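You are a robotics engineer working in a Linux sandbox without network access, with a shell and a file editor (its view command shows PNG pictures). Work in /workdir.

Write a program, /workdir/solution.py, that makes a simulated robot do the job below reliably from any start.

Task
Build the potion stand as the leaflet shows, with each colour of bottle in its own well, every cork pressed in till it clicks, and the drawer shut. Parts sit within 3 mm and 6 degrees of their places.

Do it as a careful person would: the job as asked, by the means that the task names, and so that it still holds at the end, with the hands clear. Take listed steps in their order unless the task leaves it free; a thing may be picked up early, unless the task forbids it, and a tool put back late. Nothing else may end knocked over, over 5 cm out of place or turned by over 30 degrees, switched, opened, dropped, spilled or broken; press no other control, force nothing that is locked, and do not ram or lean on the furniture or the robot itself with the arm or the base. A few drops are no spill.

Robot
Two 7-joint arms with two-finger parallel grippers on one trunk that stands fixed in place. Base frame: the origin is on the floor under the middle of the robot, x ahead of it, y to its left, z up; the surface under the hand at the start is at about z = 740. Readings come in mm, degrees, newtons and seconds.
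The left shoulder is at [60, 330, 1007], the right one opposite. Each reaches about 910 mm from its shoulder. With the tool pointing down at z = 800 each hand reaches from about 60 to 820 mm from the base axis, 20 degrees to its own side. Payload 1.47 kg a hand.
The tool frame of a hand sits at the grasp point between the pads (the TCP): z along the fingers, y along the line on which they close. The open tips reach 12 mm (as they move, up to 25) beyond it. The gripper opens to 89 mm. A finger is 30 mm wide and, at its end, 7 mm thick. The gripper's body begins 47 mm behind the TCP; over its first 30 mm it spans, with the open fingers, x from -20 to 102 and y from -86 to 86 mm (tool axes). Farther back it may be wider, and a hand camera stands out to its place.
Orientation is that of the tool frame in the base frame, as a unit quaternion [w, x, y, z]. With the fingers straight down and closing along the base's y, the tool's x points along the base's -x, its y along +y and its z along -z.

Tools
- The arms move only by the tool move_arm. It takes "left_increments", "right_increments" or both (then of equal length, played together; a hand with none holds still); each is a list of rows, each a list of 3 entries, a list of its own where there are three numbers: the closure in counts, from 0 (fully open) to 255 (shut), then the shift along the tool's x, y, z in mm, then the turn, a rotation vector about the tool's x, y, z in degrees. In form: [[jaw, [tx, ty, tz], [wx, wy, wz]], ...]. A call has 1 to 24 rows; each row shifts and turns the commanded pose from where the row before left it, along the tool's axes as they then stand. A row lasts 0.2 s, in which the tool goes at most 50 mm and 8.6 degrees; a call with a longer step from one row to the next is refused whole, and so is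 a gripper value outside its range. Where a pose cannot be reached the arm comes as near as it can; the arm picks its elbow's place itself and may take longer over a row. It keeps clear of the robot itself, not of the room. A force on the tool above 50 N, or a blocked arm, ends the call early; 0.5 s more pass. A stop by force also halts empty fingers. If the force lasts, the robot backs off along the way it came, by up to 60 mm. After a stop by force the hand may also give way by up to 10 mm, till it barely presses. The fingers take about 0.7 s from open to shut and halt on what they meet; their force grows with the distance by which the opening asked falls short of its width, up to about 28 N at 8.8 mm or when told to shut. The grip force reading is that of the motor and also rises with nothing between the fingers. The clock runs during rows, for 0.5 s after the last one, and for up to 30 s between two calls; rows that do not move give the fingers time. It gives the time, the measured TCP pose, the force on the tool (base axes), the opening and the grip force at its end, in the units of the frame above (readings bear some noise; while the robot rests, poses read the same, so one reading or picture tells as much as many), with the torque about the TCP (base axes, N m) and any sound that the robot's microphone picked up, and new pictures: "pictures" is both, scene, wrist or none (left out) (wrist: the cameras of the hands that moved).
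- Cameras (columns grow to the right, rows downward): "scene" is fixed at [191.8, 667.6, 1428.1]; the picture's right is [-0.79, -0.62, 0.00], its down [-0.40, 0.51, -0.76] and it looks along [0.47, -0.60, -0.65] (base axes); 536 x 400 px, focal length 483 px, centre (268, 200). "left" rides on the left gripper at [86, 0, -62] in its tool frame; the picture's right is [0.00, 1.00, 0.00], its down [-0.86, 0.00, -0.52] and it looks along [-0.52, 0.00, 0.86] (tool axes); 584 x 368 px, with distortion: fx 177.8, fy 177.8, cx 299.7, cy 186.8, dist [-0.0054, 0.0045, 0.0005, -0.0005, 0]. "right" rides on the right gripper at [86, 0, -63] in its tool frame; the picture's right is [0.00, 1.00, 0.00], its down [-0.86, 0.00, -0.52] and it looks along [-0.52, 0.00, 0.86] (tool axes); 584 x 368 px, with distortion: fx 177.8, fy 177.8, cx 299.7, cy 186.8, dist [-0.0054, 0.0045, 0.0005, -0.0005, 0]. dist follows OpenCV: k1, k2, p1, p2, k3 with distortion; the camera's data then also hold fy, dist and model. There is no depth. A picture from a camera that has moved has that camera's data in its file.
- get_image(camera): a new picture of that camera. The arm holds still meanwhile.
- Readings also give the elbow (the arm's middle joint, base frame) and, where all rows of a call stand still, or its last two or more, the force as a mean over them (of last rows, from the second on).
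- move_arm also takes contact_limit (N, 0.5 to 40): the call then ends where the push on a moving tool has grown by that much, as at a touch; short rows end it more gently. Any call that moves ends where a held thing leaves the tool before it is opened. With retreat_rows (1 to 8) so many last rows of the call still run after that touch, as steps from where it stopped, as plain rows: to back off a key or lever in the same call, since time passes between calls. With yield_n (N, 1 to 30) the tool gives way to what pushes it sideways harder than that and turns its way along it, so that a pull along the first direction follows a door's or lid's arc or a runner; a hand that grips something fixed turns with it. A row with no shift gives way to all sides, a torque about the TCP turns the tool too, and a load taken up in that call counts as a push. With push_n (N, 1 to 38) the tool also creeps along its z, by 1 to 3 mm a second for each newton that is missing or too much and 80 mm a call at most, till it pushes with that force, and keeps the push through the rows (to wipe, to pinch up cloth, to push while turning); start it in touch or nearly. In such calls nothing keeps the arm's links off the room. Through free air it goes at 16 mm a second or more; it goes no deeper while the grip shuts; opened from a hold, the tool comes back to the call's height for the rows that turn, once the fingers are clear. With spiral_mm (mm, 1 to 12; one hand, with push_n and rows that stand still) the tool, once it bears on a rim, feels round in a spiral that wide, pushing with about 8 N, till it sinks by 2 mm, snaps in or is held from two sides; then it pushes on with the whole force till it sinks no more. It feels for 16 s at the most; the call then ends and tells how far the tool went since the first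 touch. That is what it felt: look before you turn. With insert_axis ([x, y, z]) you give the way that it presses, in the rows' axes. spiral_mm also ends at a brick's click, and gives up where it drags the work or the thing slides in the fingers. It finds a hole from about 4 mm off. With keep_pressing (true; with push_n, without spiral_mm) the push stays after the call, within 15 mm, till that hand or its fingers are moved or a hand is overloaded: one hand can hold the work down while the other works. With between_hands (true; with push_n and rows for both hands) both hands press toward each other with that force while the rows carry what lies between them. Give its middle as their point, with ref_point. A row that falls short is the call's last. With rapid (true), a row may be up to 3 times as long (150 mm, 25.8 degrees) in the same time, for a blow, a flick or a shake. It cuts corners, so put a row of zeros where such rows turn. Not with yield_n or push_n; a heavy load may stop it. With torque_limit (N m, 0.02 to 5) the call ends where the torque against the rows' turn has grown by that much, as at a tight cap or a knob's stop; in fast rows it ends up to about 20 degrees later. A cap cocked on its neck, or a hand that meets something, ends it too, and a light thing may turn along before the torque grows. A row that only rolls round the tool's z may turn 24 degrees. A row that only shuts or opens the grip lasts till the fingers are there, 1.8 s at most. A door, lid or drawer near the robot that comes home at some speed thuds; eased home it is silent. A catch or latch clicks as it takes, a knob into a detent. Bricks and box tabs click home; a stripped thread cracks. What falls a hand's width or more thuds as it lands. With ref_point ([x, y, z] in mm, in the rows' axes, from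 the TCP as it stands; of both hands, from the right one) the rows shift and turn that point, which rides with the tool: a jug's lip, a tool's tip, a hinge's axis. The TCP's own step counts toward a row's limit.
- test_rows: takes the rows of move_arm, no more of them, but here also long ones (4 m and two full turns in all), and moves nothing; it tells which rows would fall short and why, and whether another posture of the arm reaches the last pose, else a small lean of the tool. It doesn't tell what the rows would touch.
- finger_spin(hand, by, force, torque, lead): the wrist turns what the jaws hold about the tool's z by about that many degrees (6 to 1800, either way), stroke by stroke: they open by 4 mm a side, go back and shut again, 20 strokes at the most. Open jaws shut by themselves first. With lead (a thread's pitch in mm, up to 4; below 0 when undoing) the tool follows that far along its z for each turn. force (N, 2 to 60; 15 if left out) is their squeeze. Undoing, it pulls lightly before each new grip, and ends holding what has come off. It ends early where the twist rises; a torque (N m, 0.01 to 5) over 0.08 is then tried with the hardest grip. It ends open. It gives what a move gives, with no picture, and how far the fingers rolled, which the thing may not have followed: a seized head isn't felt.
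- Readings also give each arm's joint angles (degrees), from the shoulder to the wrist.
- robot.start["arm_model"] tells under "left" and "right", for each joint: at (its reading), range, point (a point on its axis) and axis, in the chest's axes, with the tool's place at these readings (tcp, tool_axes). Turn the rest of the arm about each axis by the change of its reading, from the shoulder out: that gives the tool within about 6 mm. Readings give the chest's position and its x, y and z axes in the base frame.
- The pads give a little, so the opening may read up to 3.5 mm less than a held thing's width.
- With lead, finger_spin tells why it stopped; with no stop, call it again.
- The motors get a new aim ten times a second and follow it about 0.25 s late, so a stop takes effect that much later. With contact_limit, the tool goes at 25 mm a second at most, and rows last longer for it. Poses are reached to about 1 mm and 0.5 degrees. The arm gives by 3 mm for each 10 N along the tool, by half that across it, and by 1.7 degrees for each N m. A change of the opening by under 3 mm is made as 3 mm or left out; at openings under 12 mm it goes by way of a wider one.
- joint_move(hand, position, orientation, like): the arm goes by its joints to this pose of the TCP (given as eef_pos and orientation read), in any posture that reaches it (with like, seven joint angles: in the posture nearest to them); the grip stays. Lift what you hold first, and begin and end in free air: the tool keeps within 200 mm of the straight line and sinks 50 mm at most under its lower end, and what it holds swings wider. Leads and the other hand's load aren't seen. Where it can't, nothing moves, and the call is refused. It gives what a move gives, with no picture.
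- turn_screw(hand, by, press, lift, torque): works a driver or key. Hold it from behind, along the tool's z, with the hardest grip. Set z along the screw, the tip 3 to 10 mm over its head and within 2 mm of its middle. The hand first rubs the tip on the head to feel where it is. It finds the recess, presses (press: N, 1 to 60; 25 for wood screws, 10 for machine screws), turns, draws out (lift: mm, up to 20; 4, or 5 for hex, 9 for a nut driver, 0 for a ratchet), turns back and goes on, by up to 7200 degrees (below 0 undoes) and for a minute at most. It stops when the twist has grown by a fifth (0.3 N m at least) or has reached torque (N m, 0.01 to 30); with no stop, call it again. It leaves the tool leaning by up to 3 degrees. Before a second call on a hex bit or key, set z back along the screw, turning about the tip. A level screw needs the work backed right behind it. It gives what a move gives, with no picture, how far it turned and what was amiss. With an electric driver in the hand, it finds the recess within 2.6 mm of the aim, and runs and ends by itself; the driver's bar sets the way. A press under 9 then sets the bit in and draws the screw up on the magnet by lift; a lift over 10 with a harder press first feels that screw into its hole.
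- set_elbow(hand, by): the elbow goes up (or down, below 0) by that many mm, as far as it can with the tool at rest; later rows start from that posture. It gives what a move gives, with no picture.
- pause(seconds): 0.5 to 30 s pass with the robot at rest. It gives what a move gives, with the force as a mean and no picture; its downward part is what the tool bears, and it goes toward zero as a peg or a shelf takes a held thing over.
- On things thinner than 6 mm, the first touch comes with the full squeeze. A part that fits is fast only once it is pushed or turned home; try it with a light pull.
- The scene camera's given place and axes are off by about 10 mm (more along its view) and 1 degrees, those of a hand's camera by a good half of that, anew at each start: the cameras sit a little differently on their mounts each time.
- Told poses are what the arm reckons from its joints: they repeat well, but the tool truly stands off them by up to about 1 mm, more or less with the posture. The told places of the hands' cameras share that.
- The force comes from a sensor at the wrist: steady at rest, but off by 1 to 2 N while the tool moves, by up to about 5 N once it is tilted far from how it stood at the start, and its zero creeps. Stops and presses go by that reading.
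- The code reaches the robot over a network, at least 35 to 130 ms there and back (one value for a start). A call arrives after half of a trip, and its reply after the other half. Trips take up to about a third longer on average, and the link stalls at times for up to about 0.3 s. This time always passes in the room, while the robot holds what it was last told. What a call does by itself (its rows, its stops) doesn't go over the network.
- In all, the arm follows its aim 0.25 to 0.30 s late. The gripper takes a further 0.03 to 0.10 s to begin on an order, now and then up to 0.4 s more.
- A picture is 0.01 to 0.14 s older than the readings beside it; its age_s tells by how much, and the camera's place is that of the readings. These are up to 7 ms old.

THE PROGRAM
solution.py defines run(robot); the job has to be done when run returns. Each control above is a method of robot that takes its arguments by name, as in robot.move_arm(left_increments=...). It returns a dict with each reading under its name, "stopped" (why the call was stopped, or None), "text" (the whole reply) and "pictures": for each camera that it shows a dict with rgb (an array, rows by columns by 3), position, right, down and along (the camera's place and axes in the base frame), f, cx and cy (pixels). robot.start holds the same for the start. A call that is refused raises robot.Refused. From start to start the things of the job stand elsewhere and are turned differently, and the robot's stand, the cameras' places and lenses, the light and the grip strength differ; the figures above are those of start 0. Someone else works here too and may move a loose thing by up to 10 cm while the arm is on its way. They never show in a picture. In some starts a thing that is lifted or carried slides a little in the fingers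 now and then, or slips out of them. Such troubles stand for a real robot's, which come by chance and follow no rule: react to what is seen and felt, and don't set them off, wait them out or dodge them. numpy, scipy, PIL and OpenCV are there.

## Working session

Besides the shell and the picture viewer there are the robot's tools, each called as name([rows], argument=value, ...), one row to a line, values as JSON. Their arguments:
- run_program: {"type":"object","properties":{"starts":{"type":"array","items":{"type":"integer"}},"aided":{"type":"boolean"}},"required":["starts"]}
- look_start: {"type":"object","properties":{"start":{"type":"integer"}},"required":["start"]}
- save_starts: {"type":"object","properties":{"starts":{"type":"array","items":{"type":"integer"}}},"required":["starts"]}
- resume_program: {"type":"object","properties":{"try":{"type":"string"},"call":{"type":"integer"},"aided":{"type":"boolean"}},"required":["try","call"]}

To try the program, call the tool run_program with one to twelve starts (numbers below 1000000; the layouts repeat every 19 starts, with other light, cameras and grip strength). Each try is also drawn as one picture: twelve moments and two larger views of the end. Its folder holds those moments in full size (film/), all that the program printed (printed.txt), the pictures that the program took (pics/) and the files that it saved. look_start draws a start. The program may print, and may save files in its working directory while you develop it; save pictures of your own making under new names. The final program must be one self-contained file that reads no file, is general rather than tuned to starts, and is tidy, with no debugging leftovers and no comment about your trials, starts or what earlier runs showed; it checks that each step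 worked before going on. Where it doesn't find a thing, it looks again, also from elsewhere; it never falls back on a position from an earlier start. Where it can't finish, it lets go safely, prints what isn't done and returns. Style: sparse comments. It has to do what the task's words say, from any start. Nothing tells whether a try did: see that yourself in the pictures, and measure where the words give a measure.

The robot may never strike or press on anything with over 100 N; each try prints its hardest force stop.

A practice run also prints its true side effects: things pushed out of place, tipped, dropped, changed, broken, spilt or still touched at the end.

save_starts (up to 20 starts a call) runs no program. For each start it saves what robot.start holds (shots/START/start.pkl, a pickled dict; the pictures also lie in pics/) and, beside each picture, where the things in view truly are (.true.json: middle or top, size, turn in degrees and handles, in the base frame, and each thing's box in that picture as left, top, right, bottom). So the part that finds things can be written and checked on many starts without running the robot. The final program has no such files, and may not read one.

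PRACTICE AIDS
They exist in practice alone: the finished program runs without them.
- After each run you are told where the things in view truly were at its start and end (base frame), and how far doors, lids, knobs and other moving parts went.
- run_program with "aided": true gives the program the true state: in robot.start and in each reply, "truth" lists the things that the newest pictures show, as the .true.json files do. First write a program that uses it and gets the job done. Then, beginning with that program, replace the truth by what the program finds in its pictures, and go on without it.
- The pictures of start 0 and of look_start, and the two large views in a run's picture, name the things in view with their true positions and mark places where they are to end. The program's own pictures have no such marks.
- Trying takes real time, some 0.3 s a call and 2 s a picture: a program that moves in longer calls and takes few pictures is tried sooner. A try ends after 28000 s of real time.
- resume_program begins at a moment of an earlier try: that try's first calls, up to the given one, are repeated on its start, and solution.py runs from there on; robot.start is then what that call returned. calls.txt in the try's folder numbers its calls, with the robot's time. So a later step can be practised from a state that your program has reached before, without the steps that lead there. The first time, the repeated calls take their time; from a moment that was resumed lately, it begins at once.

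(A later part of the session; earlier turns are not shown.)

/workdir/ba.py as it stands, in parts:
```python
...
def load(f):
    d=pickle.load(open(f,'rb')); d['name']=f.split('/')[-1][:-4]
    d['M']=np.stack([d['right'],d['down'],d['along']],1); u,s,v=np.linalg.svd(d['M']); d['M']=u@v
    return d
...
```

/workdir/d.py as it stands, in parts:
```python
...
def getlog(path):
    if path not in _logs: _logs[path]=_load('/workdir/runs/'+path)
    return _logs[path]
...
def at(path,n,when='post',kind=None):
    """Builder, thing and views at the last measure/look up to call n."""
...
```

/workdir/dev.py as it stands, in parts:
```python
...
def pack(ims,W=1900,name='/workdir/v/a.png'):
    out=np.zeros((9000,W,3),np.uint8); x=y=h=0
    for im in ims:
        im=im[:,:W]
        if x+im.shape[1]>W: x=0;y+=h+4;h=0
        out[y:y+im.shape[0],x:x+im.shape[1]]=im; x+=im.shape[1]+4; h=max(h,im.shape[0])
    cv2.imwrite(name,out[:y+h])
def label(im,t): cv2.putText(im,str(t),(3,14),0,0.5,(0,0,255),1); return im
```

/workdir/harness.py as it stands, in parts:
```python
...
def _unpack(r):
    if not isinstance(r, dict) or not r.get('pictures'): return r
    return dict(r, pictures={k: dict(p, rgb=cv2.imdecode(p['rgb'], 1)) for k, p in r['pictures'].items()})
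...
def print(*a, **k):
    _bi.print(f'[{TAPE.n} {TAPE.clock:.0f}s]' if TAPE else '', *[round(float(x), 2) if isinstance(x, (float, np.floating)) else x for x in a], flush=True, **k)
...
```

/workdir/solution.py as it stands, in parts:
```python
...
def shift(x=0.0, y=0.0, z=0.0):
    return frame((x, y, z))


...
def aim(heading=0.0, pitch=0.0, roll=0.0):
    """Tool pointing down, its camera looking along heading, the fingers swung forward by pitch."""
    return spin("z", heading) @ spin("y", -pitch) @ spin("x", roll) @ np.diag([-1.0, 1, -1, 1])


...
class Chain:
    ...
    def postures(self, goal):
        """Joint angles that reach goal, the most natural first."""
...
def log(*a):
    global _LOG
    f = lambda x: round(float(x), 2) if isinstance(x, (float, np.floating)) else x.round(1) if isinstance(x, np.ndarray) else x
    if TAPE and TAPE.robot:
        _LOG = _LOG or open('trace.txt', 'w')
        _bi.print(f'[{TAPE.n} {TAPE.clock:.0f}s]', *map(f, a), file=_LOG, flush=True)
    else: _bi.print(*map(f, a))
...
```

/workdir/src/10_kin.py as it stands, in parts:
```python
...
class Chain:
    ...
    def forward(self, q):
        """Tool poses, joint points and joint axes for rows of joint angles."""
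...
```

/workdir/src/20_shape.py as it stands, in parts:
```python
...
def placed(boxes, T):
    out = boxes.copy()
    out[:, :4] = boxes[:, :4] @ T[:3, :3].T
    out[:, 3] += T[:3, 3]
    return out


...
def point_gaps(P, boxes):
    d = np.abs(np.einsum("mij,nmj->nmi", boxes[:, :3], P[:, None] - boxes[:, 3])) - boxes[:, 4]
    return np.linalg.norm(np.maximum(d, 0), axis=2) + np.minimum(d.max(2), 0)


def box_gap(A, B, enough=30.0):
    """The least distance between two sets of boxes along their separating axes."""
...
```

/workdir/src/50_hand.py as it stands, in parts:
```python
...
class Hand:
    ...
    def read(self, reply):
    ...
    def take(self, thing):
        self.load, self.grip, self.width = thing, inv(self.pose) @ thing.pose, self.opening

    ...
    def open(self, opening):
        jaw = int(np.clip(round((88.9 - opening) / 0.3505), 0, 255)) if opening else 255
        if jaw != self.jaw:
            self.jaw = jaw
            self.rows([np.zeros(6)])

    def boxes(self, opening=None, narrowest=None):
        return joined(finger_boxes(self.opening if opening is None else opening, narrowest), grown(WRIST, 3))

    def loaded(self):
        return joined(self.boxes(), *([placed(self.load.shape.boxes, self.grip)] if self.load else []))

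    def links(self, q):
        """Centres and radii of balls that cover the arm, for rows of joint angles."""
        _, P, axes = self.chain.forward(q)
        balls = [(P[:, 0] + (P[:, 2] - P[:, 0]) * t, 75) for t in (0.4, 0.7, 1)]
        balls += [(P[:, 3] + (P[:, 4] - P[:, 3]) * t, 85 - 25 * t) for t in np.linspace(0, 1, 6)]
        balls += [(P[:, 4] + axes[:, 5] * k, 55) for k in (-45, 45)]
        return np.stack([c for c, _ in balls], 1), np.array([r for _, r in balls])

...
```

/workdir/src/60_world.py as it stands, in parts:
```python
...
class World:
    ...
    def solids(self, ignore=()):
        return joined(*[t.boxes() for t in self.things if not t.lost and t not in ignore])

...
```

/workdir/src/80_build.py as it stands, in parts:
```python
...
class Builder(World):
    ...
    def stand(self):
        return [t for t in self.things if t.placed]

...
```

```bash
cd /workdir && cat > t36.py <<'E'
exec(open('d.py').read())
run='020_start3'
b,_,V=at(run,363); L=getlog(run)
h=b.left; th=b.bottles[1]
h.read(L[366][2]); h.take(th); h.read(L[370][2]); b.right.read(L[370][2])
q0=h.q; q1=np.array(L[371][2]['left_joint angles']); _bi.print(L[371][1], q1, L[371][2]['clock']-L[370][2]['clock'])
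for t in np.linspace(0,1,11):
    q=q0+(q1-q0)*t; T=h.chain.forward(q)[0][0]
    g=sorted([(round(box_gap(placed(h.loaded(),T),x.boxes(),80)),x.name) for x in b.stand()+[b.board]])[:2]
    c,r=h.links(q)
    _bi.print(round(t,1),T[:3,3].round(),T[:3,2],g,(point_gaps(c[0],b.solids([th])).min(1)-r).min().round())
_bi.print(L[371][2]['text'])
E
python t36.py; ls runs/020_start3/film
```

```text
{'hand': 'left', 'position': [447.5420683270131, 5.37831975572783, 973.3010968826374], 'orientation': [0.17339397489263286, 0.06801995540487862, 0.9824290068163254, -0.011876939990582189], 'like': [40.43472926532137, -3.9387132398735742, 3.2587755373147798, 125.90150329393146, -16.769779295879164, 42.814316833662225, -133.40852372420966]} [  32.2   -4.1   11.2  126.   -15.7   42.5 -134.4] 4.399999999999977
0.0 [482. 223. 864.] [-0.18 -0.29 -0.94] [(57, 'board'), (80, 'base')] 217.0
0.1 [482. 206. 871.] [-0.16 -0.23 -0.96] [(65, 'board'), (72, 'three-well shelf')] 213.0
0.2 [483. 189. 879.] [-0.13 -0.17 -0.98] [(61, 'sign'), (63, 'left side')] 214.0
0.3 [483. 170. 887.] [-0.09 -0.13 -0.99] [(37, 'sign'), (47, 'left side')] 218.0
0.4 [482. 149. 897.] [-0.04 -0.09 -1.  ] [(27, 'sign'), (31, 'two-well shelf')] 222.0
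0.5 [481. 128. 908.] [ 0.02 -0.05 -1.  ] [(33, 'two-well shelf'), (34, 'sign')] 228.0
0.6 [478. 105. 919.] [ 0.08 -0.03 -1.  ] [(35, 'sign'), (36, 'two-well shelf')] 238.0
0.7 [474.  82. 932.] [ 0.14 -0.02 -0.99] [(37, 'yellow bottle'), (39, 'sign')] 247.0
0.8 [468.  57. 945.] [ 0.21 -0.02 -0.98] [(39, 'yellow bottle'), (54, 'sign')] 257.0
0.9 [459.  32. 959.] [ 0.28 -0.03 -0.96] [(49, 'yellow bottle'), (68, 'right side')] 269.0
1.0 [448.   6. 974.] [ 0.34 -0.05 -0.94] [(56, 'yellow bottle'), (76, 'left side')] 282.0
clock: 558.5
left_eef_pos: [448.1, 5.0, 974.2]
left_orientation: [0.174, 0.069, 0.982, -0.014]
left_wrist_force: [0.5, 2.0, 1.9]
left_wrist_torque: [0.11, -0.15, 0.03]
left_opening: 23.7
left_grasp_force: 27.9
left_joint angles: [32.2, -4.1, 11.2, 126.0, -15.7, 42.5, -134.4]
left_elbow: [79.9, 305.0, 1303.0]
right_eef_pos: [230.8, -560.4, 1086.8]
right_orientation: [-0.001, 1.0, -0.002, -0.002]
right_wrist_force: [-0.1, 0.2, -0.3]
right_wrist_torque: [-0.04, -0.05, -0.02]
right_opening: 30.1
right_grasp_force: 0.0
right_joint angles: [-54.6, -36.9, 0.8, 129.6, 0.4, 87.5, -53.8]
right_elbow: [-17.1, -220.0, 1273.0]
chest position: [0.1, 0.3, 1007.0]
chest axes: [[1.0, 0.0, 0.0], [0.0, 1.0, -0.0001], [0.0, 0.0001, 1.0]]
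heard: thud
00_0s.png
01_43s.png
02_83s.png
03_141s.png
04_199s.png
05_283s.png
06_390s.png
07_542s.png
08_745s.png
09_875s.png
10_1025s.png
11_1149s.png
```

```bash
cd /workdir && python - <<'E'
exec(open('/workdir/d.py').read())
L=getlog('020_start7')
q0=np.array(L[220][2]['right_joint angles']); q=np.array(L[221][2]['right_joint angles']); q1=np.array(L[221][1]['like'])
_bi.print(q0,q,q1,(q-q0)/(q1-q0),L[221][2]['clock']-L[220][2]['clock'],sep='\n')
# durations vs joint travel
rows=[]
for run in ('020_start0','020_start2','020_start3','020_start8'):
    L=getlog(run); last=L[0]
    for n in range(1,len(L)):
        nm,k,r=L[n]
        if isinstance(r,str) or nm=='get_image': continue
        if nm=='joint_move' and L[n-1][0] in ('move_arm','pause') and not isinstance(L[n-1][2],str):
            s=k['hand']; d=np.array(r[s+'_joint angles'])-last[s+'_joint angles']
            rows.append((run[-1],n,r['clock']-last['clock'],np.abs(d).max(),np.abs(d).argmax()+1,np.linalg.norm(np.array(r[s+'_eef_pos'])-last[s+'_eef_pos']),r[s+'_grasp_force']>5,np.abs(np.array(r[s+'_joint angles'])-k['like']).max()))
        last=r
import pickle; pickle.dump(rows,open('jm2.pkl','wb'))
R=np.array([r[2:] for r in rows],float)
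import matplotlib
E
python - <<'E'
import pickle,numpy as np
rows=pickle.load(open('/workdir/jm2.pkl','rb')); R=np.array([r[2:] for r in rows],float)
print(len(R))
for lo in range(0,300,25):
    for ld in (0,1):
        m=(R[:,1]>=lo)&(R[:,1]<lo+25)&(R[:,4]==ld)
        if m.any(): print(lo,ld,m.sum(),np.percentile(R[m,0],[0,25,50,75,100]).round(1),'like err',R[m,5].max().round())
E
```

```text
[  1.1  18.    0.4 113.2   0.   48.6 -87.1]
[14.  23.8  0.6 95.2 -0.4 60.8 22.2]
[ 26.1   28.64   0.33  79.79  -0.13  71.54 117.85]
[ 0.52  0.55 -2.7   0.54  3.19  0.53  0.53]
3.1000000000000227
456
0 0 1 [1. 1. 1. 1. 1.] like err 4.0
0 1 12 [1.1 1.2 1.2 1.3 1.8] like err 26.0
25 0 94 [1.3 1.7 2.2 2.5 8.4] like err 11.0
25 1 27 [1.3 1.6 1.8 2.2 2.8] like err 9.0
50 0 100 [1.7 2.  2.3 2.8 6. ] like err 8.0
50 1 28 [1.8 2.  2.2 2.9 3.5] like err 21.0
75 0 62 [2.2 2.4 2.6 3.  7.8] like err 8.0
75 1 13 [2.4 2.7 2.7 2.8 3.7] like err 17.0
100 0 16 [2.8 3.1 3.2 3.9 6.5] like err 13.0
100 1 11 [2.8 2.9 2.9 3.1 3.3] like err 9.0
125 0 14 [3.3 3.6 3.7 4.6 5.4] like err 10.0
125 1 6 [3.4 3.5 3.6 3.6 3.8] like err 16.0
150 0 6 [3.8 3.9 4.5 5.4 5.9] like err 6.0
150 1 3 [3.9 3.9 4.  4.  4.1] like err 6.0
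175 0 10 [4.3 4.4 4.4 4.6 5.7] like err 5.0
175 1 5 [4.4 4.4 4.7 5.1 5.1] like err 8.0
200 0 3 [4.8 5.  5.3 5.9 6.6] like err 8.0
200 1 3 [5.  5.  5.1 5.2 5.3] like err 3.0
225 0 6 [5.3 5.4 5.5 5.6 6.4] like err 4.0
225 1 6 [5.2 5.5 5.6 5.7 5.8] like err 7.0
250 0 15 [ 5.7  5.8  6.1  6.8 12.5] like err 10.0
250 1 2 [5.7 5.8 5.9 6.  6.1] like err 6.0
275 0 8 [6.3 6.6 6.7 6.7 6.7] like err 2.0
275 1 1 [6.5 6.5 6.5 6.5 6.5] like err 2.0Traceback (most recent call last):
  File "<stdin>", line 18, in <module>
ModuleNotFoundError: No module named 'matplotlib'
```

```bash
cd /workdir && cat > t36.py <<'E'
exec(open('d.py').read())
run='020_start3'
b,_,V=at(run,363); L=getlog(run)
h=b.right; h.read(L[367][2])
q0=h.q; q1=np.array(L[368][2]['right_joint angles']); _bi.print(q0, q1)
for t in np.linspace(0,1,11)[:5]:
    q=q0+(q1-q0)*t; T=h.chain.forward(q)[0][0]
    g=sorted([(round(box_gap(placed(h.loaded(),T),x.boxes(),80)),x.name) for x in b.stand()+[b.board]])[:2]
    c,r=h.links(q)
    _bi.print(round(t,1),T[:3,3].round(),T[:3,2],g,(point_gaps(c[0],b.solids()).min(1)-r).min().round())
for n in (358,367,368,369,370,371,372): _bi.print(n,L[n][0],[ (L[n][2].get(s+'_wrist_force'),L[n][2].get(s+'_wrist_torque')) for s in ('left','right')])
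ims=[]
for n in range(386,425):
    if L[n][0]=='get_image': ims.append(label(cv2.flip(cv2.resize(_unpack(L[n][2])['pictures'][L[n][1]['camera']]['rgb'][:,:,::-1],None,fx=1,fy=1),-1),n))
pack(ims[:6],1800)
E
rm -f v/a.png; python t36.py
```

```text
[  7.7  24.8   0.3 103.3  49.9  83.4 -42.8] [-54.6 -36.9   0.8 129.6   0.4  87.5 -53.8]
0.0 [506. -84. 917.] [-0.41  0.71 -0.57] [(30, 'sign'), (35, 'right side')] 180.0
0.1 [ 513. -148.  942.] [-0.33  0.69 -0.64] [(62, 'sign'), (73, 'right side')] 221.0
0.2 [ 511. -211.  964.] [-0.26  0.66 -0.7 ] [(80, 'base'), (80, 'board')] 273.0
0.3 [ 500. -272.  984.] [-0.18  0.62 -0.77] [(80, 'base'), (80, 'board')] 328.0
0.4 [ 480. -330. 1003.] [-0.12  0.56 -0.82] [(80, 'base'), (80, 'board')] 373.0
358 get_image [(None, None), (None, None)]
367 move_arm [([0.2, 0.4, -1.4], [-0.11, 0.07, -0.01]), ([-0.3, -0.1, 0.0], [-0.03, -0.07, -0.02])]
368 joint_move [([0.6, 0.2, -1.1], [-0.07, 0.12, -0.03]), ([0.0, -0.1, -0.1], [0.0, -0.02, -0.01])]
369 pause [([0.4, 0.2, -1.1], [-0.07, 0.1, -0.02]), ([0.0, 0.3, 0.1], [-0.06, -0.03, -0.01])]
370 move_arm [([0.4, 0.5, -0.8], [-0.11, 0.08, -0.01]), ([0.0, -0.1, -0.1], [0.0, -0.03, -0.01])]
371 joint_move [([0.5, 2.0, 1.9], [0.11, -0.15, 0.03]), ([-0.1, 0.2, -0.3], [-0.04, -0.05, -0.02])]
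372 pause [([0.5, 2.1, 1.8], [0.1, -0.15, 0.03]), ([0.0, -0.1, -0.4], [0.01, -0.04, -0.01])]
```

View /workdir/v/a.png

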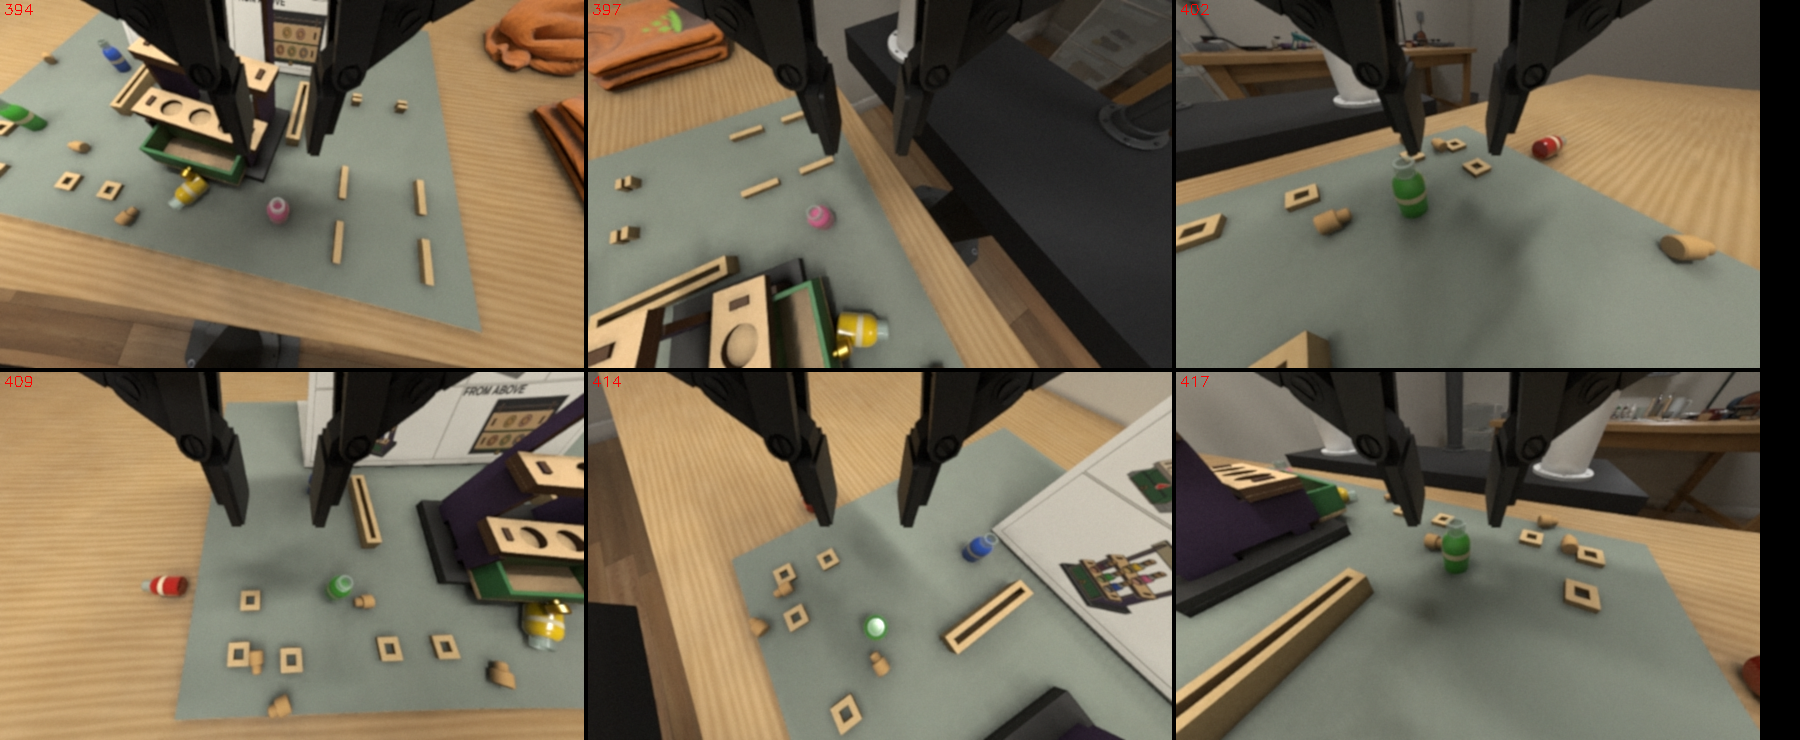

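```bash
cd /workdir && cat src/*.py > solution.py && cat >> solution.py <<'E'
import pickle
def run(robot):
    np.set_printoptions(precision=1,suppress=True,linewidth=170)
    L=[]
    with open('/workdir/runs/020_start3/log.pkl','rb') as f:
        for _ in range(372): L.append(pickle.load(f))
    cl,cr=Chain(L[0],'left'),Chain(L[0],'right')
    def jm(side,c,q):
        T=c.forward(q)[0][0]; x,y,z,w=Rotation.from_matrix(T[:3,:3]).as_quat().tolist()
        r=robot.joint_move(hand=side,position=T[:3,3].tolist(),orientation=[w,x,y,z],like=list(map(float,q)))
        print(side,np.array(r[side+'_eef_pos']),r[side+'_wrist_force'],r[side+'_wrist_torque'],np.array(r[side+'_joint angles']),[l for l in r['text'].splitlines() if l.startswith(('heard','stopped'))]); return r
    T=shift(520,-130,925)@aim(90,55)
    jm('right',cr,cr.postures(T)[0])
    robot.get_image(camera='right')
    q0=np.array(robot.start['left_joint angles']); q1=np.array(L[371][2]['left_joint angles'])
    for t in (.2,.3,.35,.4,.45,.5,.55,.6,.7):
        jm('left',cl,q0+(q1-q0)*t)
        if t in(.3,.4,.5): robot.get_image(camera='right')
    for t in (.5,.3,0): jm('left',cl,q0+(q1-q0)*t)
    robot.get_image(camera='right')
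    T=shift(520,-200,925)@aim(90,55); jm('right',cr,cr.postures(T)[0])
    r=robot.joint_move(**L[371][1]); print(r['text'][-200:])
    robot.get_image(camera='right')
E
```

```text
(no output)
```

resume_program(try="020_start3", call=370)

```text
start 3: the program ran to its end; ended at 579 s after 21 calls; force stops 0; side effects: shelf kit bottle4 is still touched; shelf kit sign is still touched; picture: runs/021_start3/film.png
truly, at the start (base frame, mm): potion stand base middle [508.0, 25.0, 757.0], turned -94.0 degrees; stepped side middle [548.0, 157.0, 830.0], turned -4.0 degrees; stepped side middle [527.0, -112.0, 830.0], turned -4.0 degrees; three-well shelf middle [343.0, -223.0, 760.0], turned -94.0 degrees; two-well shelf middle [418.0, -229.0, 760.0], turned -94.0 degrees; potions sign middle [567.0, -235.0, 766.0], turned -94.0 degrees; herb drawer middle [493.0, -229.0, 762.0], turned -94.0 degrees; potion bottle middle [469.0, 424.0, 751.0], turned -7.0 degrees; potion bottle middle [454.0, 281.0, 769.0], turned 134.0 degrees; potion bottle middle [597.0, 217.0, 769.0], turned -163.0 degrees; potion bottle middle [388.0, 378.0, 769.0], turned 135.0 degrees; potion bottle middle [477.0, 216.0, 769.0], turned -43.0 degrees; cork middle [424.0, 191.0, 753.0], turned -2.0 degrees; cork middle [338.0, 297.0, 753.0], turned 16.0 degrees; cork middle [378.0, 317.0, 753.0], turned 90.0 degrees; cork middle [595.0, 355.0, 753.0], turned -42.0 degrees
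truly, at the end (base frame, mm): potion stand base middle [471.0, 2.0, 757.0], turned -90.0 degrees; stepped side middle [423.0, 9.0, 886.0], turned 3.0 degrees; stepped side middle [452.0, -102.0, 838.0], turned 5.0 degrees; three-well shelf middle [419.0, -30.0, 826.0], turned -76.0 degrees; two-well shelf middle [449.0, -49.0, 872.0], turned -74.0 degrees; potions sign middle [456.0, -90.0, 944.0], turned -71.0 degrees; herb drawer middle [416.0, -16.0, 802.0], turned -74.0 degrees; potion bottle middle [469.0, 424.0, 751.0], turned -7.0 degrees; potion bottle middle [454.0, 281.0, 769.0], turned 134.0 degrees; potion bottle middle [597.0, 217.0, 769.0], turned -163.0 degrees; potion bottle middle [334.0, 12.0, 757.0], turned -121.0 degrees; potion bottle middle [453.0, 5.0, 954.0], turned 71.0 degrees; cork middle [424.0, 191.0, 754.0], turned -2.0 degrees; cork middle [338.0, 297.0, 754.0], turned 17.0 degrees; cork middle [378.0, 317.0, 754.0], turned 90.0 degrees; cork middle [595.0, 355.0, 754.0], turned -41.0 degrees
right [ 519.9 -130.   924.6] [-0.2, 0.1, -0.1] [-0.06, -0.06, 0.01] [  1.7   9.5   1.9 124.7  65.1  63.8  52.9] []
left [482.9 188.5 878.3] [-0.1, 0.0, -1.1] [-0.03, 0.02, -0.01] [ 10.4   5.7   3.2 125.2  13.6  55.   14.2] []
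left [483.  169.8 886.6] [0.5, -0.5, -1.3] [0.05, 0.08, -0.03] [ 11.7   4.1   5.7 125.9  10.1  52.7  -4.6] []
left [482.4 159.8 891.8] [-0.2, 0.2, -1.1] [-0.04, 0.01, -0.02] [ 12.3   3.6   6.8 125.7   8.3  52.4 -13.8] []
left [482.3 149.3 896.8] [0.1, -0.4, -1.2] [0.04, 0.01, -0.02] [ 13.1   3.1   8.  125.5   6.1  51.8 -22.7] []
left [481.5 138.6 901.7] [0.0, -0.2, -1.1] [0.0, 0.02, -0.01] [ 13.8   2.5   9.2 125.6   4.3  50.9 -32.1] []
left [481.2 127.9 907.3] [0.1, -0.3, -1.2] [0.03, 0.03, -0.01] [ 14.6   2.1  10.2 125.4   2.5  50.5 -41.7] []
left [479.6 116.5 912.9] [0.1, -0.5, -1.2] [0.06, 0.02, -0.02] [ 15.4   1.3  11.3 125.8   0.6  49.3 -50.6] []
left [478.  105.2 919.1] [-0.2, -0.7, -1.4] [0.1, -0.05, 0.0] [ 16.2   0.7  12.4 125.8  -1.2  48.6 -60. ] []
left [473.4  81.2 931.3] [-0.1, -0.3, -1.5] [0.04, -0.03, -0.01] [ 18.   -0.5  14.2 125.9  -4.4  46.9 -79. ] []
left [481.4 128.  907.2] [-0.1, -0.5, -1.3] [0.06, 0.0, 0.0] [ 14.3   2.   10.5 125.6   2.4  50.1 -41.4] []
left [483.1 169.5 886.8] [0.1, -0.5, -1.2] [0.05, 0.04, -0.02] [ 11.1   4.3   6.2 125.6  10.1  53.   -4.5] []
left [481.4 223.8 863.4] [0.2, 0.3, -1.5] [-0.1, 0.08, -0.01] [  7.1   8.1  -1.  125.1  21.3  58.1  51. ] []
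right [ 520.2 -198.6  924.8] [-0.2, 0.2, -0.3] [-0.04, -0.06, 0.0] [ -3.6  10.   -2.5 123.5  60.1  70.8  49.8] []
1
right_joint angles: [-3.7, 9.9, -2.5, 123.6, 60.1, 70.8, 49.8]
right_elbow: [161.9, -339.0, 1287.0]
chest position: [0.1, 0.2, 1007.0]
chest axes: [[1.0, 0.0, 0.0], [0.0, 1.0, 0.0], [0.0, 0.0, 1.0]]
```

```bash
cd /workdir && ls runs/021_start3 runs/021_start3/film; tail -22 runs/021_start3/calls.txt | tr '\n' ';'; python - <<'E'
exec(open('/workdir/d.py').read())
L=getlog('020_start3')
for n in (370,371,372): _bi.print(L[n][2]['left_joint angles'],L[n][2]['left_eef_pos'])
seen=set()
for run in ('020_start0','020_start2','020_start8','018_start4'):
    for x in getlog(run)[1:]:
        if isinstance(x[2],str): seen.add(x[2])
_bi.print(seen)
E
```

```text
runs/021_start3:
calls.txt
film
film.png
pics
printed.txt
solution.py

runs/021_start3/film:
00_0s.png
01_30s.png
02_54s.png
03_72s.png
04_132s.png
05_167s.png
06_210s.png
07_268s.png
08_333s.png
09_390s.png
10_484s.png
11_579s.png
370 554.1 s move_arm;371 557.8 s joint_move;372 557.8 s get_image;373 559.4 s joint_move;374 560.5 s joint_move;375 560.6 s get_image;376 561.5 s joint_move;377 562.5 s joint_move;378 562.6 s get_image;379 563.5 s joint_move;380 564.5 s joint_move;381 564.6 s get_image;382 565.5 s joint_move;383 566.5 s joint_move;384 567.7 s joint_move;385 569.2 s joint_move;386 570.8 s joint_move;387 572.9 s joint_move;388 572.9 s get_image;389 574.7 s joint_move;390 579.1 s joint_move;391 579.1 s get_image;[8.1, 7.9, -1.9, 125.2, 21.4, 57.9, 51.1] [481.5, 222.1, 863.7]
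[32.2, -4.1, 11.2, 126.0, -15.7, 42.5, -134.4] [448.1, 5.0, 974.2]
[32.2, -4.1, 11.2, 126.0, -15.7, 42.5, -134.4] [448.0, 5.1, 974.1]
{'it found no way there; nothing moved'}
```

```bash
cd /workdir && cat src/*.py > solution.py && cat >> solution.py <<'E'
import pickle
def run(robot):
    np.set_printoptions(precision=1,suppress=True,linewidth=170)
    L=[]
    with open('/workdir/runs/020_start3/log.pkl','rb') as f:
        for _ in range(372): L.append(pickle.load(f))
    cl,cr=Chain(L[0],'left'),Chain(L[0],'right')
    t0=[robot.start['clock']]
    def show(r,side='left'):
        print(round(r['clock']-t0[0],1),np.array(r[side+'_eef_pos']),r[side+'_wrist_force'],np.array(r[side+'_joint angles']),[l for l in r['text'].splitlines() if l.startswith(('heard','stopped'))]); t0[0]=r['clock']
    def jm(side,c,q):
        T=c.forward(q)[0][0]; x,y,z,w=Rotation.from_matrix(T[:3,:3]).as_quat().tolist()
        show(robot.joint_move(hand=side,position=T[:3,3].tolist(),orientation=[w,x,y,z],like=list(map(float,q))))
    q0=np.array(robot.start['left_joint angles']); q1=np.array(L[371][1]['like'])
    for t in (1/3,2/3,1,2/3,1/3,0,.5,1,.5,0): jm('left',cl,q0+(q1-q0)*t)
    show(robot.move_arm(left_increments=[[255,[0,0,37],[0,0,0]]]*2+[[150,[0,0,0],[0,0,0]]]*5+[[150,[0,0,-37],[0,0,0]]]*2))
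    jm('left',cl,q0)
    show(robot.joint_move(**L[371][1]))
E
```

```text
(no output)
```

resume_program(try="020_start3", call=370)

```text
start 3: the program ran to its end; ended at 585 s after 13 calls; force stops 0; side effects: none; picture: runs/022_start3/film.png
truly, at the start (base frame, mm): potion stand base middle [508.0, 25.0, 757.0], turned -94.0 degrees; stepped side middle [548.0, 157.0, 830.0], turned -4.0 degrees; stepped side middle [527.0, -112.0, 830.0], turned -4.0 degrees; three-well shelf middle [343.0, -223.0, 760.0], turned -94.0 degrees; two-well shelf middle [418.0, -229.0, 760.0], turned -94.0 degrees; potions sign middle [567.0, -235.0, 766.0], turned -94.0 degrees; herb drawer middle [493.0, -229.0, 762.0], turned -94.0 degrees; potion bottle middle [469.0, 424.0, 751.0], turned -7.0 degrees; potion bottle middle [454.0, 281.0, 769.0], turned 134.0 degrees; potion bottle middle [597.0, 217.0, 769.0], turned -163.0 degrees; potion bottle middle [388.0, 378.0, 769.0], turned 135.0 degrees; potion bottle middle [477.0, 216.0, 769.0], turned -43.0 degrees; cork middle [424.0, 191.0, 753.0], turned -2.0 degrees; cork middle [338.0, 297.0, 753.0], turned 16.0 degrees; cork middle [378.0, 317.0, 753.0], turned 90.0 degrees; cork middle [595.0, 355.0, 753.0], turned -42.0 degrees
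truly, at the end (base frame, mm): potion stand base middle [514.0, 27.0, 757.0], turned -98.0 degrees; stepped side middle [523.0, 88.0, 836.0], turned -8.0 degrees; stepped side middle [506.0, -35.0, 836.0], turned -8.0 degrees; three-well shelf middle [486.0, 30.0, 799.0], turned -98.0 degrees; two-well shelf middle [528.0, 25.0, 839.0], turned -98.0 degrees; potions sign middle [556.0, 21.0, 917.0], turned -98.0 degrees; herb drawer middle [480.0, 31.0, 776.0], turned -98.0 degrees; potion bottle middle [469.0, 424.0, 751.0], turned -7.0 degrees; potion bottle middle [454.0, 281.0, 769.0], turned 134.0 degrees; potion bottle middle [597.0, 217.0, 769.0], turned -163.0 degrees; potion bottle middle [531.0, 44.0, 861.0], turned -46.0 degrees; potion bottle middle [464.0, 197.0, 769.0], turned -43.0 degrees; cork middle [429.0, 254.0, 754.0], turned 160.0 degrees; cork middle [338.0, 297.0, 754.0], turned 17.0 degrees; cork middle [378.0, 317.0, 754.0], turned 90.0 degrees; cork middle [595.0, 355.0, 754.0], turned -41.0 degrees
2.0 [482.7 163.2 889.9] [0.2, -0.5, -0.9] [ 12.2   4.    6.6 125.4   7.9  52.8  -9.8] []
2.0 [475.   90.2 926.7] [-0.2, -0.7, -1.6] [ 17.1  -0.1  14.  125.8  -4.1  47.8 -71.9] []
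2.0 [446.8   5.1 973.3] [-0.4, -0.6, -1.5] [  39.4   -4.1    4.3  126.1  -17.    42.6 -133.3] []
2.0 [475.5  90.  926.1] [-0.3, -0.7, -1.4] [ 31.6   0.1  -0.6 125.7  -3.6  47.7 -72.4] []
2.1 [482.8 164.4 889. ] [0.3, -0.9, -1.1] [ 25.    4.2  -6.6 125.3   9.3  53.2 -11. ] []
2.0 [481.5 223.7 863.2] [0.3, -0.1, -1.1] [ 12.    8.   -5.9 125.2  21.9  58.   50.7] []
2.6 [480.3 128.6 906.5] [-0.2, -0.2, -1.1] [ 18.    1.9   6.8 125.8   2.3  50.1 -41.2] []
2.5 [447.6   4.9 972.8] [-0.4, -0.3, -1.4] [  38.7   -3.8    5.   125.7  -16.8   43.  -133.3] []
2.6 [480.7 128.7 906.8] [-0.3, -0.3, -1.2] [ 28.2   1.8  -3.3 125.9   2.5  50.  -41.4] []
2.6 [481.9 223.2 863.8] [0.4, -0.1, -1.1] [ 12.    8.   -5.9 125.2  22.   58.   50.8] []
2.9 [481.2 223.1 863.8] [0.4, 0.0, -1.2] [  7.8   7.9  -1.6 125.3  21.3  57.9  51.2] []
0.8 [481.2 223.1 863.9] [0.3, 0.0, -1.2] [  7.8   8.   -1.6 125.2  21.2  58.   51.2] []
4.4 [447.6   5.7 973.3] [-0.2, -0.7, -1.2] [  37.7   -4.     5.7  126.   -16.1   42.7 -134. ] []
```

```bash
cd /workdir && python - <<'E'
s=open('solution.py').read()
s=s.replace("; t0[0]=r['clock']\n","; t0[0]=r['clock']\n        print('   ',[str(t)[:110] for t in robot.get_image(camera='scene')['truth'] if 'base' in str(t)[:40]][:1])\n")
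s=s.replace("for t in (1/3,2/3,1,2/3,1/3,0,.5,1,.5,0)","for t in (0,1/3,2/3,1,2/3,1/3,0,.5,1,.5,0)")
open('solution.py','w').write(s)
E
```

```text
(no output)
```

resume_program(try="020_start3", call=370, aided=true)

```text
start 3: the program ran to its end; ended at 587 s after 28 calls; force stops 0; side effects: none; picture: runs/023_start3/film.png
truly, at the start (base frame, mm): potion stand base middle [508.0, 25.0, 757.0], turned -94.0 degrees; stepped side middle [548.0, 157.0, 830.0], turned -4.0 degrees; stepped side middle [527.0, -112.0, 830.0], turned -4.0 degrees; three-well shelf middle [343.0, -223.0, 760.0], turned -94.0 degrees; two-well shelf middle [418.0, -229.0, 760.0], turned -94.0 degrees; potions sign middle [567.0, -235.0, 766.0], turned -94.0 degrees; herb drawer middle [493.0, -229.0, 762.0], turned -94.0 degrees; potion bottle middle [469.0, 424.0, 751.0], turned -7.0 degrees; potion bottle middle [454.0, 281.0, 769.0], turned 134.0 degrees; potion bottle middle [597.0, 217.0, 769.0], turned -163.0 degrees; potion bottle middle [388.0, 378.0, 769.0], turned 135.0 degrees; potion bottle middle [477.0, 216.0, 769.0], turned -43.0 degrees; cork middle [424.0, 191.0, 753.0], turned -2.0 degrees; cork middle [338.0, 297.0, 753.0], turned 16.0 degrees; cork middle [378.0, 317.0, 753.0], turned 90.0 degrees; cork middle [595.0, 355.0, 753.0], turned -42.0 degrees
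truly, at the end (base frame, mm): potion stand base middle [514.0, 27.0, 757.0], turned -98.0 degrees; stepped side middle [523.0, 88.0, 836.0], turned -8.0 degrees; stepped side middle [506.0, -35.0, 836.0], turned -8.0 degrees; three-well shelf middle [486.0, 30.0, 799.0], turned -98.0 degrees; two-well shelf middle [528.0, 25.0, 839.0], turned -98.0 degrees; potions sign middle [556.0, 21.0, 917.0], turned -98.0 degrees; herb drawer middle [480.0, 31.0, 776.0], turned -98.0 degrees; potion bottle middle [469.0, 424.0, 751.0], turned -7.0 degrees; potion bottle middle [454.0, 281.0, 769.0], turned 134.0 degrees; potion bottle middle [597.0, 217.0, 769.0], turned -163.0 degrees; potion bottle middle [531.0, 44.0, 861.0], turned -46.0 degrees; potion bottle middle [465.0, 197.0, 769.0], turned -43.0 degrees; cork middle [429.0, 254.0, 754.0], turned 160.0 degrees; cork middle [338.0, 297.0, 754.0], turned 17.0 degrees; cork middle [378.0, 317.0, 754.0], turned 90.0 degrees; cork middle [595.0, 355.0, 754.0], turned -41.0 degrees
6.3] [-0.4, -0.4, -1.4] [ 17.1   0.   14.1 125.8  -4.1  47.6 -71.8] []
    ["{'name': 'potion stand base', 'centre': [514.0, 27.0, 757.0], 'size': [170.0, 120.0, 22.0], 'yaw': -98.0, 'til"]
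2.1 [446.8   5.6 973. ] [-0.5, -0.3, -1.2] [  39.4   -4.     4.3  126.   -16.8   42.9 -133.3] []
    ["{'name': 'potion stand base', 'centre': [514.0, 27.0, 757.0], 'size': [170.0, 120.0, 22.0], 'yaw': -98.0, 'til"]
2.2 [475.1  90.1 926.6] [-0.2, -0.9, -1.1] [ 31.7   0.2  -0.5 125.4  -4.   48.2 -72.2] []
    ["{'name': 'potion stand base', 'centre': [514.0, 27.0, 757.0], 'size': [170.0, 120.0, 22.0], 'yaw': -98.0, 'til"]
2.1 [482.7 164.3 889.2] [0.0, -0.3, -1.1] [ 25.1   4.   -6.6 125.6   9.   52.7 -10.9] []
    ["{'name': 'potion stand base', 'centre': [514.0, 27.0, 757.0], 'size': [170.0, 120.0, 22.0], 'yaw': -98.0, 'til"]
2.2 [482.1 223.4 863.2] [0.3, 0.4, -1.3] [  8.7   8.1  -2.6 125.   21.6  58.   50.8] []
    ["{'name': 'potion stand base', 'centre': [514.0, 27.0, 757.0], 'size': [170.0, 120.0, 22.0], 'yaw': -98.0, 'til"]
2.8 [480.  128.2 906.4] [0.1, -0.5, -1.3] [ 15.1   2.1  10.  125.4   1.9  50.6 -40.6] []
    ["{'name': 'potion stand base', 'centre': [514.0, 27.0, 757.0], 'size': [170.0, 120.0, 22.0], 'yaw': -98.0, 'til"]
2.6 [446.9   5.  972.3] [-0.2, -0.6, -1.8] [  38.7   -3.9    5.   126.1  -16.9   42.6 -133.1] []
    ["{'name': 'potion stand base', 'centre': [514.0, 27.0, 757.0], 'size': [170.0, 120.0, 22.0], 'yaw': -98.0, 'til"]
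2.8 [480.5 129.  906.6] [-0.3, -0.8, -1.1] [ 28.1   2.   -3.3 125.7   2.6  50.3 -41.5] []
    ["{'name': 'potion stand base', 'centre': [514.0, 27.0, 757.0], 'size': [170.0, 120.0, 22.0], 'yaw': -98.0, 'til"]
2.8 [481.3 222.9 863.6] [0.2, 0.4, -1.2] [ 12.    8.   -5.9 125.3  22.2  58.   50.5] []
    ["{'name': 'potion stand base', 'centre': [514.0, 27.0, 757.0], 'size': [170.0, 120.0, 22.0], 'yaw': -98.0, 'til"]
3.0 [481.3 224.2 864.1] [0.5, 0.2, -0.8] [  8.    7.8  -1.9 125.4  21.3  57.8  51. ] []
    ["{'name': 'potion stand base', 'centre': [514.0, 27.0, 757.0], 'size': [170.0, 120.0, 22.0], 'yaw': -98.0, 'til"]
0.9 [481.3 224.  863.8] [0.5, 0.2, -0.8] [  8.    7.9  -1.9 125.3  21.3  57.9  51. ] []
    ["{'name': 'potion stand base', 'centre': [514.0, 27.0, 757.0], 'size': [170.0, 120.0, 22.0], 'yaw': -98.0, 'til"]
4.4 [447.8   5.2 972.4] [-0.3, -0.4, -1.4] [  37.9   -3.9    5.7  126.   -16.5   42.6 -133.7] []
    ["{'name': 'potion stand base', 'centre': [514.0, 27.0, 757.0], 'size': [170.0, 120.0, 22.0], 'yaw': -98.0, 'til"]
```

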